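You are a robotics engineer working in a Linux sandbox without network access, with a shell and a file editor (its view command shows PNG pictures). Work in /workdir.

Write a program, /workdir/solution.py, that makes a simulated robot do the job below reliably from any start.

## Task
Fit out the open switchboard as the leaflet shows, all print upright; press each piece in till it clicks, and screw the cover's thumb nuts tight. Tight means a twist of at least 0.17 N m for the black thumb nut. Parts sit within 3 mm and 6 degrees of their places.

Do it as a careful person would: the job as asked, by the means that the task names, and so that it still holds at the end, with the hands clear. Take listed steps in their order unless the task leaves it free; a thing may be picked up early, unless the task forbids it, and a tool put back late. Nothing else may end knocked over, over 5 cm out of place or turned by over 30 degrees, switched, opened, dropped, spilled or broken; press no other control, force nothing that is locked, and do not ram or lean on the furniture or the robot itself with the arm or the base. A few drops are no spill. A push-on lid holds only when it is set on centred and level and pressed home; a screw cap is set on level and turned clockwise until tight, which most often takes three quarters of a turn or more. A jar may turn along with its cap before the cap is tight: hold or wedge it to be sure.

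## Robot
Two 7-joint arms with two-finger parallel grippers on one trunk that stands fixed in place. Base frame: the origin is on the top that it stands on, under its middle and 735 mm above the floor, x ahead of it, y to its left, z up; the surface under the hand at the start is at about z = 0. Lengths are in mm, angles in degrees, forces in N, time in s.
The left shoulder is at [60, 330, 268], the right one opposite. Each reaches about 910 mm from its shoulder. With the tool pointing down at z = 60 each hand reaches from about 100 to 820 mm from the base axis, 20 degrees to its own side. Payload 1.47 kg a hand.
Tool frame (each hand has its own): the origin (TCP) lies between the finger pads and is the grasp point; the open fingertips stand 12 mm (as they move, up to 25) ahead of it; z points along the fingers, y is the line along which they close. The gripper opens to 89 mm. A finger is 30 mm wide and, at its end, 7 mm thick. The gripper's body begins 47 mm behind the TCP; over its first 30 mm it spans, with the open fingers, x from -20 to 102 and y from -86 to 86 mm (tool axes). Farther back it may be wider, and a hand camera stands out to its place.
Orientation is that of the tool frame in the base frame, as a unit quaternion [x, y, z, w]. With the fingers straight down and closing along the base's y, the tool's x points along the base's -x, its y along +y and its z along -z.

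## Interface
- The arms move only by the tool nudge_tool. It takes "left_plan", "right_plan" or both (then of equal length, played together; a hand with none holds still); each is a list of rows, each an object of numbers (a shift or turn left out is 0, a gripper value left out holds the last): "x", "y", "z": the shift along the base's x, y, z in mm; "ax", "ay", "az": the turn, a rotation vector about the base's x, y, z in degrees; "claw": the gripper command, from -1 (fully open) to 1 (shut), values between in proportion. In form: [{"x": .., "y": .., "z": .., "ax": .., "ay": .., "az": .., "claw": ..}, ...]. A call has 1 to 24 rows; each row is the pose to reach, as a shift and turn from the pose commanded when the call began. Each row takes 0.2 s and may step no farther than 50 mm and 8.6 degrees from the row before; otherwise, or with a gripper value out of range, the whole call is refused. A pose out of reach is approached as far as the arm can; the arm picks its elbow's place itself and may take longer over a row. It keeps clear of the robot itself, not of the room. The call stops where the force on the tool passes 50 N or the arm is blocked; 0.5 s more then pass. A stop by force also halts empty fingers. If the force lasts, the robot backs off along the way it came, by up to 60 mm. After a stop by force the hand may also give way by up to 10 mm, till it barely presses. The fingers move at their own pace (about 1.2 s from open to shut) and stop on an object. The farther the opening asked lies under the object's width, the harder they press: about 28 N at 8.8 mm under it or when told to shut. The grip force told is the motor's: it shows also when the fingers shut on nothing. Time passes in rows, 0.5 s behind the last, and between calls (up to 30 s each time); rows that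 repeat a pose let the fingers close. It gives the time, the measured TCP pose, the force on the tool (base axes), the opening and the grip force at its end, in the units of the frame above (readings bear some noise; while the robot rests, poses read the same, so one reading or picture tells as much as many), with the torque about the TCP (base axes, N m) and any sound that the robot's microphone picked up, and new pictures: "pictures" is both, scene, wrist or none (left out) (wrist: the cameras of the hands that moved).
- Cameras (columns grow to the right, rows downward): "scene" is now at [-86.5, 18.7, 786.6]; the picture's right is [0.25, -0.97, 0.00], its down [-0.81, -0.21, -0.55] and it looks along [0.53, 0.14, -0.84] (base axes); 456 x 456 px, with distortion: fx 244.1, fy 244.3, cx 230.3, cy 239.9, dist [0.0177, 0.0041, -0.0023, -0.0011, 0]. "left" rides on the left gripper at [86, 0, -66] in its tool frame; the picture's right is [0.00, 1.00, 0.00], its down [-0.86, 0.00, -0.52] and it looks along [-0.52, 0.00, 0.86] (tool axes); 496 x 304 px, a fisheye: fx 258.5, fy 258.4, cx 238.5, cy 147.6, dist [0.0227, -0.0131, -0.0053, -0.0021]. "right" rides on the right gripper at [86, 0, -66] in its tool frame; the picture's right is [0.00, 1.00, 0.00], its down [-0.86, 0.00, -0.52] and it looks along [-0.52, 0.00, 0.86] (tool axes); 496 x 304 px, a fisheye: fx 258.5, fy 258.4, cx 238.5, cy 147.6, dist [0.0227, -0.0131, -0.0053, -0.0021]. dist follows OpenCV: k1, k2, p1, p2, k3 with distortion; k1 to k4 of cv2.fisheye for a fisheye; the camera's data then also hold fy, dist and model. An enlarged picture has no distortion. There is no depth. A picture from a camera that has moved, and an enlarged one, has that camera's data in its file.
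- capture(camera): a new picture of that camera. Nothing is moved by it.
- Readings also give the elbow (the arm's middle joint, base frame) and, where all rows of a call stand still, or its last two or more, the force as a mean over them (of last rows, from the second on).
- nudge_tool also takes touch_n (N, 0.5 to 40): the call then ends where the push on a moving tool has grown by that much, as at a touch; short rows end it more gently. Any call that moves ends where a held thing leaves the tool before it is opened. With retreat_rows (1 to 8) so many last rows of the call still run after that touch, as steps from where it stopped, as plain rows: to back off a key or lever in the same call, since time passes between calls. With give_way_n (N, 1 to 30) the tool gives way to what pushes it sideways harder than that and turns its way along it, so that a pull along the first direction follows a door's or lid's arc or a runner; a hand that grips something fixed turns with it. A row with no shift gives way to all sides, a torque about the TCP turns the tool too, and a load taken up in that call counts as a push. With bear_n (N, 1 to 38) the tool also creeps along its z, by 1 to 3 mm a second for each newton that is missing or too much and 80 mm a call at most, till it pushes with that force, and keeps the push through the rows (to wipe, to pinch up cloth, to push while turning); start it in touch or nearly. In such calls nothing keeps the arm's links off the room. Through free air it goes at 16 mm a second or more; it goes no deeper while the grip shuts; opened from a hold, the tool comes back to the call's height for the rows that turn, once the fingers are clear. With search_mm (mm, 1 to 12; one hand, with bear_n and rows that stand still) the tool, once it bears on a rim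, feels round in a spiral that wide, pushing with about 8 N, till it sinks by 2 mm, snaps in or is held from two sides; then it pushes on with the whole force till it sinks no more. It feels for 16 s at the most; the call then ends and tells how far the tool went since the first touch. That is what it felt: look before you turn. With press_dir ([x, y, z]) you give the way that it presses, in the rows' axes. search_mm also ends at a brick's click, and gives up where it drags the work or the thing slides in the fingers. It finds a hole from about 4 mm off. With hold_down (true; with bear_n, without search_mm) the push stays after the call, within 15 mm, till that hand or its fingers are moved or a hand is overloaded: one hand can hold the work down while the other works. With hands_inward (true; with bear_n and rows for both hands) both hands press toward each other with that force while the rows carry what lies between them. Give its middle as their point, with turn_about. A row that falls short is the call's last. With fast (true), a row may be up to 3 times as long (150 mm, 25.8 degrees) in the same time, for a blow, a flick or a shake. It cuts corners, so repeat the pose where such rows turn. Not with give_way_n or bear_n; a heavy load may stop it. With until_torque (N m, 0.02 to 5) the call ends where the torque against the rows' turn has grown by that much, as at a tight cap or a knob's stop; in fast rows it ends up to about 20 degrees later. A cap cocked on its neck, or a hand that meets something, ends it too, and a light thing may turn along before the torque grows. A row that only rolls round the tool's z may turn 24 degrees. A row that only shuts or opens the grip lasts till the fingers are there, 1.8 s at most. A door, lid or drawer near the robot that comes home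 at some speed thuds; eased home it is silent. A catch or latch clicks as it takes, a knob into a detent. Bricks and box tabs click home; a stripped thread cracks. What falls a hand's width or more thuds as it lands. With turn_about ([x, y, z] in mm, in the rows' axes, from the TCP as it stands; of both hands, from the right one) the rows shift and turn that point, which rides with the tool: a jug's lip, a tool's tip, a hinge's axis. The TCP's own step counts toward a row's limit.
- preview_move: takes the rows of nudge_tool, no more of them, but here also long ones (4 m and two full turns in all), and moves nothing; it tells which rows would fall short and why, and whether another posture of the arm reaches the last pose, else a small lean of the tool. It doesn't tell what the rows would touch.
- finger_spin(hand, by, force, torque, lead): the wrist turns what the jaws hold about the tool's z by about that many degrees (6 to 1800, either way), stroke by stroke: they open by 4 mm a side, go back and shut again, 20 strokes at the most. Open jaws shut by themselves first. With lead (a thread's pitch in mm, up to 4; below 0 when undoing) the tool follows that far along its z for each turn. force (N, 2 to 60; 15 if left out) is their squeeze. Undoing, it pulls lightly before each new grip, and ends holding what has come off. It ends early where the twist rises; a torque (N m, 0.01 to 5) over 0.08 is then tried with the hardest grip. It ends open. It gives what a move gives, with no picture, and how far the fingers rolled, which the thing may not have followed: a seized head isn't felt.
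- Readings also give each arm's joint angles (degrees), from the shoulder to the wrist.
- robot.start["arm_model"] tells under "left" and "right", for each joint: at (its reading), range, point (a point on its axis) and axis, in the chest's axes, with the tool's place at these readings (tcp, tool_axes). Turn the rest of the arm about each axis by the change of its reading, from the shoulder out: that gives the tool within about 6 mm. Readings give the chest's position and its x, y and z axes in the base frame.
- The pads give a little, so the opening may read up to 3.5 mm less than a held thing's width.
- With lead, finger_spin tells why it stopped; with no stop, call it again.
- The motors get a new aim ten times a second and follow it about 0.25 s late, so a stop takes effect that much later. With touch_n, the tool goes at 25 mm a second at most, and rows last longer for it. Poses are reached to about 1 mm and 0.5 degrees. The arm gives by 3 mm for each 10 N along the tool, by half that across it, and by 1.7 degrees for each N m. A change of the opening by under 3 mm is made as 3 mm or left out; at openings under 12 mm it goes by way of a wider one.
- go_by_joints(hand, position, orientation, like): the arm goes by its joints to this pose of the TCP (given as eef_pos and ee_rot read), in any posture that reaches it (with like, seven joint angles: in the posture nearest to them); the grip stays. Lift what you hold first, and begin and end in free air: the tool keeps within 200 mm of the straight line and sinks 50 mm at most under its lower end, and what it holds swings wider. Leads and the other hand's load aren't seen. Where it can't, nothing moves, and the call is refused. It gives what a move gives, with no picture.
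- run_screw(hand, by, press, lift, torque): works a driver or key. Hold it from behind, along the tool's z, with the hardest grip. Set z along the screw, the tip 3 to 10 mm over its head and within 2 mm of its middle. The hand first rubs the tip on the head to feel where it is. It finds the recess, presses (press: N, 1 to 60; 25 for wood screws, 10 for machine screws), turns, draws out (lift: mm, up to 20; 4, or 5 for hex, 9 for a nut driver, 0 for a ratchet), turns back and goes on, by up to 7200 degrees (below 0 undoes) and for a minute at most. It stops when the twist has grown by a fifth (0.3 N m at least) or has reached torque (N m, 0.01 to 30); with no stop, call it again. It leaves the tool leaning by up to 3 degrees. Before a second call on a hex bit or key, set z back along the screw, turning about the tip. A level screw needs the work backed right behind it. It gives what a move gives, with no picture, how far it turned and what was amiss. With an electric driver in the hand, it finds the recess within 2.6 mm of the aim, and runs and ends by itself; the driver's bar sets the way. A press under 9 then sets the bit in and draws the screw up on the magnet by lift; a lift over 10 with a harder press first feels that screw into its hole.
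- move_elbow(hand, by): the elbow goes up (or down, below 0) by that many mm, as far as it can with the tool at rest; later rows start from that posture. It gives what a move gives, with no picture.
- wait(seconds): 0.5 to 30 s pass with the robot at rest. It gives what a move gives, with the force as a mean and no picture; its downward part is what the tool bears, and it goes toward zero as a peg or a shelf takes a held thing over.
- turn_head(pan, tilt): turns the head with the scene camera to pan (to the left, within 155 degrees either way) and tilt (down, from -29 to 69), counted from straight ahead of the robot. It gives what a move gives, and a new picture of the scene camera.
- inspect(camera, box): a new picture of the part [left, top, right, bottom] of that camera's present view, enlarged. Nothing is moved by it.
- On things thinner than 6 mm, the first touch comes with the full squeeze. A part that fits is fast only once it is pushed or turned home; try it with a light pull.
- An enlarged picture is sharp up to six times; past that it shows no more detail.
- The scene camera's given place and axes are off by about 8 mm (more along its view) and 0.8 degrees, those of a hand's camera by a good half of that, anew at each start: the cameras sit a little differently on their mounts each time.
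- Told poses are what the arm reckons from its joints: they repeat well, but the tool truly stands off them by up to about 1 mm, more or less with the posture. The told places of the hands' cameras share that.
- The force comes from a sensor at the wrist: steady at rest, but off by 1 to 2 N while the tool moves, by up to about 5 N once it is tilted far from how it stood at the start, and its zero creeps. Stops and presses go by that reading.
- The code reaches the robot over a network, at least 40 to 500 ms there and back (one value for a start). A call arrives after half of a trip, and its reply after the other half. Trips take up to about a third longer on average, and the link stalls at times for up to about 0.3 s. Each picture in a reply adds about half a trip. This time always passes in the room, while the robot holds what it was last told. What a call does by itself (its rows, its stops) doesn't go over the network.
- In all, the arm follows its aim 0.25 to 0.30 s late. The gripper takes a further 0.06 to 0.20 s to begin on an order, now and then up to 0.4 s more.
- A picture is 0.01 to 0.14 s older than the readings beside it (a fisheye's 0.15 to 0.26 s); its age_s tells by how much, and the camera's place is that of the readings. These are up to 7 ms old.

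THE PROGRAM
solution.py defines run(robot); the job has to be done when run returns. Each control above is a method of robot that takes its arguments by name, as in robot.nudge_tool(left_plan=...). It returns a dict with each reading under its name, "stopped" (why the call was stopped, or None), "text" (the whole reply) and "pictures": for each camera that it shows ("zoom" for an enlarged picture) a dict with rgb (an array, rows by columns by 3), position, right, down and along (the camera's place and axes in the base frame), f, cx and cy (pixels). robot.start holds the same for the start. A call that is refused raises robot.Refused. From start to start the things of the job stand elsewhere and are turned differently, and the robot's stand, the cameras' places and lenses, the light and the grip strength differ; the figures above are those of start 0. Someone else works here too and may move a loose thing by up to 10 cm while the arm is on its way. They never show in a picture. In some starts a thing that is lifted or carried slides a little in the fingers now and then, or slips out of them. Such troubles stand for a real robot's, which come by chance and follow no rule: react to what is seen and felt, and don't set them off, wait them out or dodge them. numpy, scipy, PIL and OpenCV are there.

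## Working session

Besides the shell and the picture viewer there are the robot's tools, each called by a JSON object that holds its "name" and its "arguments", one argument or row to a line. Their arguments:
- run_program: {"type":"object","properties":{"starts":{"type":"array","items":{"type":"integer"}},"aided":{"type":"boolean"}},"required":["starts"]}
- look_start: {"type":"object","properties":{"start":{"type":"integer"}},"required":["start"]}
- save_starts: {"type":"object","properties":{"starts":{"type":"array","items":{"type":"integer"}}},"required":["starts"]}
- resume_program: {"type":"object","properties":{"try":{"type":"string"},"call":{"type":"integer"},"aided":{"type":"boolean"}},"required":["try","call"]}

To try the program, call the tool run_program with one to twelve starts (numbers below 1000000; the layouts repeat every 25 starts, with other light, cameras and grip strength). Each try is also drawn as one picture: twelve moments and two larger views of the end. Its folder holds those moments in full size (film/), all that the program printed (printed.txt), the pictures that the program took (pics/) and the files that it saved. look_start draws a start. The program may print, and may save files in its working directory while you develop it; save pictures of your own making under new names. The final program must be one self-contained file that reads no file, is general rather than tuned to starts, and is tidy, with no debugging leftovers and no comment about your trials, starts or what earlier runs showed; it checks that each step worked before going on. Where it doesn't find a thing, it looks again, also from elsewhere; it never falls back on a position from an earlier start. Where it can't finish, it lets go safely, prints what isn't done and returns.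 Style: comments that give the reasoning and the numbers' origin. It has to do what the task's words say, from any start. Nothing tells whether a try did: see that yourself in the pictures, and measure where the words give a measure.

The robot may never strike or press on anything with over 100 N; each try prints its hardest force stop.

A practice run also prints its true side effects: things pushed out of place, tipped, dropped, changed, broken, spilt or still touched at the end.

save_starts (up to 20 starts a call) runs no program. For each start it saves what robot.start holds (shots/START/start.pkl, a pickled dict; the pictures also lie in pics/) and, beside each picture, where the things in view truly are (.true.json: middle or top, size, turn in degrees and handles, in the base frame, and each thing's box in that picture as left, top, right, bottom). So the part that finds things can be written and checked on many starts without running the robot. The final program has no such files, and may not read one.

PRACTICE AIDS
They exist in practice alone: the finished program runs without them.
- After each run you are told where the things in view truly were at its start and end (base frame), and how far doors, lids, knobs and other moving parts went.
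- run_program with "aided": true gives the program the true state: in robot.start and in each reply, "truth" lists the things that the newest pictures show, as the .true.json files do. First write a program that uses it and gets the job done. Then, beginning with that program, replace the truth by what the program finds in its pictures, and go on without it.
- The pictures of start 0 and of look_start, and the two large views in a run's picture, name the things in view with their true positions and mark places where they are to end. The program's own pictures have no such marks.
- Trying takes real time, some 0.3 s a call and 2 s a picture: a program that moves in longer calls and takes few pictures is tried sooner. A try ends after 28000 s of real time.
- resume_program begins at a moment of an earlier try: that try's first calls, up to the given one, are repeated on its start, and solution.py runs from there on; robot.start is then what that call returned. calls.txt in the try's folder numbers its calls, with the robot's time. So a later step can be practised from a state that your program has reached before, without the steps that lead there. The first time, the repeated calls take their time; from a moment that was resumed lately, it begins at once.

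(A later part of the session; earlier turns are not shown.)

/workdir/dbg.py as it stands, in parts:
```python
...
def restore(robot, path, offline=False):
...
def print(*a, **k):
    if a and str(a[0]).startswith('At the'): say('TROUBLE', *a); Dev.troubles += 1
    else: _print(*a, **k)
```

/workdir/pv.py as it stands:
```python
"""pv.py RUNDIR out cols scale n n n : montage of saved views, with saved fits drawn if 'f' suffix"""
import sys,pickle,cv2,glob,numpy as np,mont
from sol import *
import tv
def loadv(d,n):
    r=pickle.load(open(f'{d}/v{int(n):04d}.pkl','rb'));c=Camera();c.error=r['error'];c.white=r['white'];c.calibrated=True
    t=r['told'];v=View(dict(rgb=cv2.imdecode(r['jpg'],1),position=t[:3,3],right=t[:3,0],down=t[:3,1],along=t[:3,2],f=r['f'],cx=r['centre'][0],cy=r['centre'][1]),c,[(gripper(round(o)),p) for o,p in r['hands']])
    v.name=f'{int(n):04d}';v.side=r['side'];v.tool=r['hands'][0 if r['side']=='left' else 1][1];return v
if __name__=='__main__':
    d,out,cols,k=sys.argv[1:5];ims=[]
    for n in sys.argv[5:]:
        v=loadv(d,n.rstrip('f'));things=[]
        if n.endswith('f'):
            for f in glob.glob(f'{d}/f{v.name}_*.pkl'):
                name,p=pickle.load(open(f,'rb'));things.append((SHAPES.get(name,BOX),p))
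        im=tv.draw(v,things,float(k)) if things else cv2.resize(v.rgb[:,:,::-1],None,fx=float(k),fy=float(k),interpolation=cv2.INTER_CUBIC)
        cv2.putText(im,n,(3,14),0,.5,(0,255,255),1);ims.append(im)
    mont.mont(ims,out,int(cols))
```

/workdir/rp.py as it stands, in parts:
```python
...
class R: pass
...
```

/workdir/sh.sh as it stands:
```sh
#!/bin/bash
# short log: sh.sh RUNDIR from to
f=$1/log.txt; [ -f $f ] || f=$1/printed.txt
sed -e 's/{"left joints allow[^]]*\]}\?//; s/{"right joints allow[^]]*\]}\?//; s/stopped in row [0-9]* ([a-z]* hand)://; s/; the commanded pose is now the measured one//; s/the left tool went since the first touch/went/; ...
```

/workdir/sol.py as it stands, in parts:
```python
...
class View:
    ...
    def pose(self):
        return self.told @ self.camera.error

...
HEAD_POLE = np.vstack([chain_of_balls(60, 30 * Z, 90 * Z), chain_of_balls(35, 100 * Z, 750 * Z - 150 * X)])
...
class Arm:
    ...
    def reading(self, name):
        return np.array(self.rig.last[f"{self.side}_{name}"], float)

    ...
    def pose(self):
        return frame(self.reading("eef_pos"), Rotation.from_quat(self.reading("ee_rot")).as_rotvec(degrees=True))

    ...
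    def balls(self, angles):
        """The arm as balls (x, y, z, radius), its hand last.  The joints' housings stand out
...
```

```bash
cd /workdir && ./sh.sh runs/031_start60 258 335 150 | grep -v "search\|check" | grep -v "go_by_ [lr] \[[0-9. -]* \(29\|30\|27\)[0-9]" | head -70; cat > t38.py <<'P'
from rp import *
for d,n in (('runs/031_start74',223),('runs/031_start60',280),('runs/031_start60',297),('runs/031_start60',314),('runs/029_start24',150)):
    job=restore(R(),f'{d}/s{n:04d}.pkl',True); l,r=job.rig.arms
    print(n,l.angles,r.angles,r.pose[:3,3],r.pose[:3,0],r.pose[:3,2],r.reading('opening'))
    def near(A,B):
        D=cdist(A[:,:3],B[:,:3])-A[:,3:]-B[:,3]; i,j=np.unravel_index(D.argmin(),D.shape); return D.min().round(1),i-len(A),A[i],j,B[j]
    print('  now',near(r.balls(r.angles),l.balls(l.angles)),near(r.balls(r.angles),HEAD_POLE)[0])
    print('  ',[t for t in job.rig.last['text'].split('\n') if 'reach' in t])
P
python3 t38.py
```

```text
[258] t510 l {'bear_n': 10, 'give_way_n': 2} [460.5 318.9 76. ] [-68.4 0.9 76. ] F [0.1, -0.4, 6.6] o 44.8 g 27.4 
[259] t513 l {'bear_n': 20, 'give_way_n': 2} [459.9 318.6 75. ] [-69. 1.1 75. ] F [-0.9, -0.1, 17.1] o 44.8 g 27.4 {'heard': 'snap'}
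[260] t515 l {'bear_n': 1, 'give_way_n': 1} [459.8 318.6 75. ] [-69.1 1.2 75. ] F [1.5, 0.6, -2.5] o 44.8 g 27.2 
[261] t516 l {'open': 53.8} [459.8 318.6 75. ] [-69.1 1.2 75. ] F [0.0, 0.1, -0.2] o 53.6 g 0.0 
[262] t517 l [460.2 318.9 145.1] [-68.6 1.1 145.1] F [-0.1, -0.4, -0.1] o 53.2 g 0.3 
[262] PICK surge base right [179.9 236.3 17.8] score 1.85 merit 0.95 w 80.0 o 89.0 z [ 0. -0. -10.]
[262] go_by_joints REFUSED it found no way there; nothing moved
[263] t521 go_by_ r [412.7 -43.4 287.8] [-359.2 -220.3 287.8] F [0.1, -0.4, 0.2] o 88.8 g 0.1 
[263] go_by_joints REFUSED it found no way there; nothing moved
[264] t522 go_by_ r [333.4 117.1 220. ] [-301.1 -51. 220. ] F [0.3, 0.0, -0.2] o 88.8 g 0.0 
[264] go_by_joints REFUSED it found no way there; nothing moved
[265] t524 go_by_ r [264.3 184.7 178.9] [-301.8 45.7 178.9] F [-0.3, -0.1, 0.1] o 88.8 g 0.0 
[265] go_by_joints REFUSED it found no way there; nothing moved
[265] TROUBLE At the surge base: it found no way there; nothing moved.
[265] PICK surge base right [179.9 236.3 17.8] score 1.85 merit 0.95 w 80.0 o 89.0 z [ 0. -0. -10.]
[266] t526 go_by_ l [358.7 157.2 589.4] [-254.8 -40.7 589.4] F [-0.3, -0.1, -0.4] o 53.2 g 0.0 
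[266] go_by_joints REFUSED it found no way there; nothing moved
[267] t529 go_by_ r [224.2 212.8 157.1] [-310.1 93.9 157.1] F [0.2, -0.1, 0.1] o 88.8 g 0.0 
[267] go_by_joints REFUSED it found no way there; nothing moved
[268] t530 go_by_ r [202.2 225.2 145.9] [-316.8 118.3 145.9] F [0.1, -0.4, 0.1] o 88.8 g 0.1 
[268] go_by_joints REFUSED it found no way there; nothing moved
[269] t532 go_by_ r [191.6 231.3 139.7] [-319.9 130.1 139.7] F [0.1, -0.5, 0.2] o 88.8 g 0.1 
[269] go_by_joints REFUSED it found no way there; nothing moved
[269] TROUBLE At the surge base: it found no way there; nothing moved.
[269] PICK surge base right [179.9 236.3 17.8] score 1.85 merit 0.95 w 80.0 o 89.0 z [ 0. -0. -10.]
[270] t534 go_by_ r [ 354.5 -330.6 353.6] [-604. -381.3 353.6] F [0.3, -0.1, 0.3] o 88.8 g 0.1 
[270] go_by_joints REFUSED it found no way there; nothing moved
[271] t537 go_by_ r [411.9 -45.4 287.3] [-361.2 -221.2 287.3] F [0.4, -0.2, 0.2] o 88.8 g 0.0 
[271] go_by_joints REFUSED it found no way there; nothing moved
[272] t538 go_by_ r [333.1 115.8 219.6] [-302.3 -51.7 219.6] F [0.0, -0.3, -0.1] o 88.8 g 0.1 
[272] go_by_joints REFUSED it found no way there; nothing moved
[272] TROUBLE At the surge base: it found no way there; nothing moved.
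[272] PICK surge base right [179.9 236.3 17.8] score 1.85 merit 0.95 w 80.0 o 89.0 z [ 0. -0. -10.]
[272] go_by_joints REFUSED it found no way there; nothing moved
[273] t541 go_by_ r [264. 183.4 178.9] [-302.9 45. 178.9] F [0.3, -0.4, 0.2] o 88.8 g 0.1 
[273] go_by_joints REFUSED it found no way there; nothing moved
[274] t542 go_by_ r [224. 211. 157.] [-311.5 92.8 157. ] F [0.4, -0.2, 0.2] o 88.8 g 0.0 
[274] go_by_joints REFUSED it found no way there; nothing moved
[275] t544 go_by_ r [203. 223.6 144.9] [-317.4 116.6 144.9] F [0.3, -0.3, 0.1] o 88.8 g 0.1 
[275] go_by_joints REFUSED it found no way there; nothing moved
[275] TROUBLE At the surge base: it found no way there; nothing moved.
[275] PICK surge base right [179.9 236.3 17.8] score 1.42 merit 0.52 w 80.0 o 89.0 z [ 2.3 2.9 -9.3]
[276] t548 go_by_ r [ 354.6 -329.9 353.8] [-603.5 -380.9 353.8] F [0.3, -0.3, 0.2] o 88.8 g 0.1 
[277] t550 go_by_ r [153.2 203. 131.9] [-367.1 137.4 131.9] F [0.2, 0.0, 0.4] o 88.8 g 0.1 
[278] t551 r {'open': 89.0} [153.7 203.1 132.3] [-366.7 137.1 132.3] F [0.2, -0.3, 0.3] o 88.8 g 0.2 
[280] t556 r T8 [176.5 231.3 42.5] [-330.6 140.8 42.5] F [0.2, -0.2, 0.2] o 88.8 g 0.0 
[280] miss [-5.4 -7.2 20.7] [0.3 0.1 0.1]
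[280] TROUBLE At the surge base: the right hand stopped short: None.
[281] t557 r [154.3 202.3 131.2] [-366.8 136.1 131.2] F [0.2, -0.2, -0.1] o 88.8 g 0.1 
[281] LOOKAROUND [176.5 231.3 42.5]
[282] t560 go_by_ r [ 354.7 -330.5 353.9] [-603.8 -381.4 353.9] F [0.4, -0.4, 0.2] o 88.8 g 0.1 
[292] PICK surge base right [181.2 236.6 17.8] score 1.42 merit 0.52 w 80.0 o 89.0 z [ 2.3 2.9 -9.3]
[293] t581 go_by_ l [358.7 157.2 589.7] [-254.8 -40.7 589.7] F [-0.3, 0.0, -0.6] o 53.2 g 0.1 
[294] t585 go_by_ r [154.1 203.1 131.6] [-366.4 136.8 131.6] F [0.2, -0.1, 0.2] o 88.8 g 0.0 
[295] t586 r {'open': 89.0} [154.4 203.1 132. ] [-366.2 136.6 132. ] F [0.3, 0.0, 0.2] o 88.8 g 0.1 
[297] t591 r T8 [179.9 232.8 40.3] [-327.1 139.4 40.3] F [0.2, -0.2, 0.3] o 88.8 g 0.0 
[297] miss [-3.9 -5.5 18.5] [-0.1 -0.1 -0. ]
[297] TROUBLE At the surge base: the right hand stopped short: None.
[298] t592 r [156.7 203.5 131.9] [-364.3 135.3 131.9] F [0.2, -0.4, 0.3] o 88.8 g 0.1 
[298] LOOKAROUND [179.9 232.8 40.3]
[299] t595 go_by_ r [ 354.1 -330.2 354.1] [-604. -380.8 354.1] F [0.4, -0.2, 0.0] o 88.8 g 0.0 
[309] PICK surge base right [180.9 236.8 17.8] score 1.39 merit 0.49 w 80.0 o 89.0 z [-2.3 -2.9 -9.3]
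[310] t615 go_by_ l [454.9 473.2 380.3] [ 37.2 113.6 380.3] F [-0.2, -0.2, -0.2] o 53.2 g 0.1 
[312] t619 r {'open': 89.0} [207.4 269.8 132.4] [-281.5 146. 132.4] F [0.1, -0.4, 0.1] o 88.8 g 0.1 
[314] t623 r T8 [187.1 243.3 48.5] [-314.6 141.7 48.5] F [0.3, -0.6, 0.1] o 88.8 g 0.1 
[314] miss [ 6.4 8.2 26.7] [-0.1 -0. 0. ]
[314] TROUBLE At the surge base: the right hand stopped short: None.
[315] t624 r [208.4 270. 131.8] [-280.6 145.4 131.8] F [0.0, -0.5, -0.2] o 88.8 g 0.0 
[315] LOOKAROUND [187.1 243.3 48.5]
[316] t628 go_by_ r [ 354.8 -330.7 354. ] [-603.9 -381.6 354. ] F [0.0, -0.3, 0.4] o 88.8 g 0.0 
223 [  28.4  -12.1    1.1   68.3    0.3  114.7 -148.4] [ 81.   26.4   0.9 102.2  -0.2  51.5 114.7] [140.2 233.3 106.9] [ 0.8 -0.5 -0. ] [-0. -0. -1.] 88.8
  now (np.float64(9.2), np.int64(-3), array([115.9, 249.7, 207. ,  30. ]), np.int64(5), array([ 60.1, 330.1, 223.1,  60. ])) 104.7
   ['right hand out of reach, approached as far as the arm can: row 2 (row 2: the arm would meet the other arm; short by 5.0 mm and 0.0 degrees)']
280 [  28.1  -11.9    1.4   67.9    0.4  115.1 -133.1] [ 80.4  27.2  -2.6 120.6 -35.   14.8  59.5] [176.5 231.3  42.5] [0.6 0.7 0.4] [ 0.2  0.3 -0.9] 88.8
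  now (np.float64(18.5), np.int64(-7), array([133.3, 232.5, 107.4,  45. ]), np.int64(2), array([ 59.8, 330. ,  89.3,  60. ])) 102.5
   ["right hand out of reach, approached as far as the arm can: row 4 (row 4: the arm would meet the robot's body; short by 22.0 mm and 0.0 degrees)"]
297 [ 29.2 -11.9   0.6  67.9   0.1 115.1 -79.9] [  81.3   27.8   -3.6  120.1  -33.6   14.8 -121.9] [179.9 232.8  40.3] [-0.6 -0.7 -0.4] [ 0.2  0.3 -0.9] 88.8
  now (np.float64(18.1), np.int64(-6), array([135.4, 234.2, 105. ,  45. ]), np.int64(2), array([ 59.8, 330. ,  89.3,  60. ])) 94.5
   ["right hand out of reach, approached as far as the arm can: row 4 (row 4: the arm would meet the robot's body; short by 20.0 mm and 0.0 degrees)"]
314 [-18.4 -12.1  -1.3 105.1  -0.4  85.1 -87.3] [  72.5   52.5    2.8   67.     6.3   81.  -158.9] [187.1 243.3  48.5] [-0.6 -0.7  0.4] [-0.2 -0.3 -0.9] 88.8
  now (np.float64(20.8), np.int64(-6), array([175.7, 285.8, 113.2,  45. ]), np.int64(3), array([ 59.8, 330. , 133.9,  60. ])) 128.2
   ["right hand out of reach, approached as far as the arm can: row 4 (row 4: the arm would meet the robot's body; short by 29.0 mm and 0.0 degrees)"]
150 [ 28.1 -11.9   1.4  67.9   0.3 115.2  30.9] [ 80.4  24.3   1.6 101.1  -0.6  54.8 114.9] [141.  232.3 131.5] [ 0.8 -0.5 -0. ] [-0. -0. -1.] 80.0
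  now (np.float64(9.0), np.int64(-3), array([115.4, 248.7, 231.4,  30. ]), np.int64(5), array([ 59.9, 330.3, 223.4,  60. ])) 107.2
   ['right hand out of reach, approached as far as the arm can: row 1 (row 1: the arm would meet the other arm; short by 5.0 mm and 0.0 degrees)']
```

```bash
cd /workdir && ./sh.sh runs/031_start60 1003 1150 170 | grep -v "search\|go_by_" | head -60; ./sh.sh runs/031_start60 41 66 170 | grep -v "search\|go_by_"
```

```text
[1003] t2589 l {'bear_n': 20, 'give_way_n': 2} [585.5 445.1 84.8] [109.3 1.1 84.8] F [-0.6, -2.9, 19.6] o 44.8 g 27.6 {'heard': 'snap'}
[1004] t2591 l {'bear_n': 1, 'give_way_n': 1} [585.2 444.8 84.9] [108.9 1.1 84.9] F [2.8, -2.4, -0.6] o 44.8 g 27.1 
[1005] t2592 l {'open': 53.8} [583.7 445.5 84.2] [108.3 2.6 84.2] F [-0.2, -1.8, -0.2] o 54.0 g 0.0 
[1006] t2594 l [583. 445.4 153.5] [107.7 3.1 153.5] F [-0.5, -1.8, -0.3] o 54.0 g 0.0 
[1013] sure blank 0.11
[1013] PICK blank right [209.9 30.8 8.5] score 1.00 merit 1.00 w 23.0 o 37.0 z [ -0. 0. -10.]
[1016] t2611 r {'open': 37.0} [209.2 31. 133.5] [-449.7 -23.5 133.5] F [-0.3, -1.4, -0.1] o 36.8 g 0.1 
[1018] t2616 r T8 [210.8 32.2 54.1] [-447.7 -23.8 54.1] F [-0.3, -1.8, 1.5] o 37.2 g 0.5 TOUCH 
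[1018] miss [ 0.5 0.6 27.1] [-0.4 -0.1 0.1]
[1018] TROUBLE At the blank: the right hand stopped short: the force on the tool changed by as much as was asked; the commanded pose now lies on the row's line, as far al
[1019] t2617 r [210.2 32.1 133.8] [-448.2 -23.4 133.8] F [-0.4, -1.4, 0.4] o 36.8 g 0.0 
[1019] LOOKAROUND [210.8 32.2 54.1]
[1041] sure blank 0.09
[1041] PICK blank right [210.8 30.6 8.5] score 1.00 merit 1.00 w 23.0 o 37.0 z [ -0. -0. -10.]
[1043] t2667 r {'open': 37.0} [210.7 30.8 134.5] [-448.8 -24.7 134.5] F [-0.2, -1.6, 0.3] o 36.8 g 0.0 
[1045] t2672 r T8 [210.8 30.7 54.2] [-448.8 -24.8 54.2] F [-0.2, -1.6, 1.7] o 37.2 g 1.1 TOUCH 
[1045] miss [-0.3 0.9 27.2] [-0.5 0.1 0.2]
[1045] TROUBLE At the blank: the right hand stopped short: the force on the tool changed by as much as was asked; the commanded pose now lies on the row's line, as far al
[1046] t2673 r [211.1 29.6 133.7] [-449.4 -25.8 133.7] F [-0.2, -1.4, 0.3] o 36.8 g 0.1 
[1046] LOOKAROUND [210.8 30.7 54.2]
[1068] sure blank 0.08
[1068] PICK blank right [210.8 30.6 8.5] score 1.14 merit 0.14 w 23.0 o 37.0 z [ -0. -0. -10.]
[1070] t2715 r {'open': 37.0} [226.7 80.6 132.1] [-402.2 -1. 132.1] F [-0.1, -1.3, 0.4] o 36.8 g 0.1 
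[1072] t2720 r T8 [215.1 44.8 43.2] [-435.8 -18. 43.2] F [-0.5, -2.2, 2.2] o 37.2 g 1.4 TOUCH 
[1072] miss [ 2. 4.5 10. ] [-0. 0. 0.2]
[1072] TROUBLE At the blank: the right hand stopped short: the force on the tool changed by as much as was asked; the commanded pose now lies on the row's line, as far al
[1073] t2722 r [226. 81.9 132.2] [-401.8 0.4 132.2] F [-0.1, -1.3, 0.2] o 36.8 g 0.1 
[1073] LOOKAROUND [215.1 44.8 43.2]
[1095] sure blank 0.08
[1095] PICK blank right [210.7 30.7 8.5] score 1.14 merit 0.14 w 23.0 o 37.0 z [ -0. -0. -10.]
[1097] t2768 r {'open': 37.0} [226.9 81.6 131.8] [-401.3 -0.4 131.8] F [-0.2, -1.3, 0.2] o 36.8 g 0.1 
[1099] t2773 r T8 [215.1 42.1 43.7] [-437.7 -19.9 43.7] F [-0.2, -2.3, 2.0] o 37.2 g 1.0 TOUCH 
[1099] miss [ 1. 3.9 10.5] [0.3 0.2 0.1]
[1099] TROUBLE At the blank: the right hand stopped short: the force on the tool changed by as much as was asked; the commanded pose now lies on the row's line, as far al
[1100] t2775 r [228. 78.3 132.5] [-402.9 -3.5 132.5] F [-0.3, -1.6, 0.0] o 36.8 g 0.1 
[1100] LOOKAROUND [215.1 42.1 43.7]
[1122] sure blank 0.08
[1122] PICK blank left [210.8 30.6 8.5] score 1.05 merit 0.05 w 44.8 o 58.8 z [ -0. -0. -10.]
[1125] t2828 l {'open': 58.8} [206.9 15.8 134.2] [-462.1 -32.6 134.2] F [-0.3, -1.7, -0.1] o 58.8 g 0.0 
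[1127] t2832 l T8 [205.4 15.4 51. ] [-463.5 -31.8 51. ] F [-0.3, -2.0, 1.7] o 59.2 g 0.2 TOUCH 
[1127] miss [-0.1 -0.8 25.5] [0.1 0.3 0.3]
[1127] TROUBLE At the blank: the left hand stopped short: the force on the tool changed by as much as was asked; the commanded pose now lies on the row's line, as far alo
[1128] t2834 l [205.9 16.2 134.3] [-462.5 -31.6 134.3] F [0.0, -1.5, 0.3] o 58.8 g 0.0 
[1128] LOOKAROUND [205.4 15.4 51. ]
[1149] sure blank 0.08
[1149] PICK blank left [210.9 30.8 8.5] score 0.98 merit -0.02 w 23.0 o 37.0 z [-3.6 1.1 -9.3]
[41] box [509.3 366.8 0. ] [ 0. 0. 45.2] [(array([ 0.6, -4.9, 5. ]), array([-4.3, -0.8, -3.1])), (array([ 3.3, -3.1, -1.1]), array([ 2.1, -3.7, -0.4]))]
[44] sure blue bar 0.15
[44] PICK blue bar right [248.2 134.2 5.5] score 1.27 merit 0.27 w 64.0 o 78.0 z [ 0. -0. -10.]
[47] t90 r {'open': 78.0} [253.8 128.8 133.9] [-348.9 13.7 133.9] F [0.0, 0.0, -0.1] o 78.0 g 0.1 
[49] t96 r T8 [254.7 129.2 22.2] [-348. 13.4 22.2] F [0.0, 0.1, 0.1] o 78.0 g 0.1 
[49] miss [ 0.3 -0. 0.3] [-0.1 0. -0.1]
[50] t98 r {'open': 0.0} [254.6 129.9 23.7] [-347.5 13.9 23.7] F [-0.8, -1.0, 6.1] o 0.0 g 16.6 
[50] TROUBLE At the blue bar: the fingers stopped at 0.0 mm on the blue bar.
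[51] t99 r {'open': 9.0} [254.2 129.4 24.7] [-348.2 13.9 24.7] F [-0.7, -0.8, 2.4] o 7.6 g 0.0 
[52] t101 r [254.5 129.1 131.5] [-348.2 13.4 131.5] F [-0.2, 0.0, -0.1] o 8.0 g 0.1 
[52] LOOKAROUND [254.4 129.2 21.9]
[65] sure blue bar 0.13
[65] PICK blue bar right [235.8 161.8 5.5] score 0.41 merit -0.59 w 21.1 o 35.1 z [ 0. -0. -10.]
```

```bash
cd /workdir; ls; wc -l src/*.py; cat build.sh; ls runs | tail -20
```

```text
base.py
boxfit.pkl
build.sh
cal.pkl
dbg.py
e1.py
e2.py
ed.py
fitbox.py
fitbox2.py
fitcover.py
fitparts.py
fitparts2.py
geo.py
gm.py
kin.py
lab.pkl
lab.py
last.py
lay.py
lay2.py
mont.py
mos.py
o1.txt
o2.txt
partfit.pkl
pics
pk.py
pv.py
rp.py
runs
sh.sh
shots
sol.py
solution.py
src
src_bak1
src_bak2
src_bak3
start0
survey.py
t10.py
t11.py
t12.py
t13.py
t14.py
t15.py
t16.py
t17.py
t18.py
t19.py
t2.py
t20.py
t21.py
t22.py
t23.py
t24.py
t25.py
t26.py
t27.py
t28.py
t29.py
t3.py
t30.py
t31.py
t32.py
t33.py
t34.py
t35.py
t36.py
t37.py
t38.py
t39.py
t4.py
t40.py
t41.py
t5.py
t6.py
t6b.py
t7.py
t8.py
t9.py
tab.py
tri.py
tv.py
v
x1.py
x2.py
x3.py
x4.py
x5.py
    54 src/1_frames.py
   204 src/2_shapes.py
   351 src/3_vision.py
   239 src/4_finding.py
   309 src/5_arms.py
   117 src/6_holds.py
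   220 src/7_bench.py
   193 src/8_planner.py
   334 src/9_job.py
  2021 total
#!/bin/bash
cd /workdir; python3 - <<'P'
import glob
open('sol.py','w').write('\n\n'.join(open(f).read() for f in sorted(glob.glob('src/[0-9]*.py'))))
P
if [ "$1" = go ]; then cp sol.py solution.py; elif [ -n "$1" ]; then cat sol.py dbg.py "$@" > solution.py; fi
027_start12
027_start13
027_start20
027_start34
028_start14
028_start15
028_start16
028_start17
029_start18
029_start21
029_start22
029_start24
030_start16
030_start17
030_start19
030_start24
031_start57
031_start60
031_start66
031_start74
```

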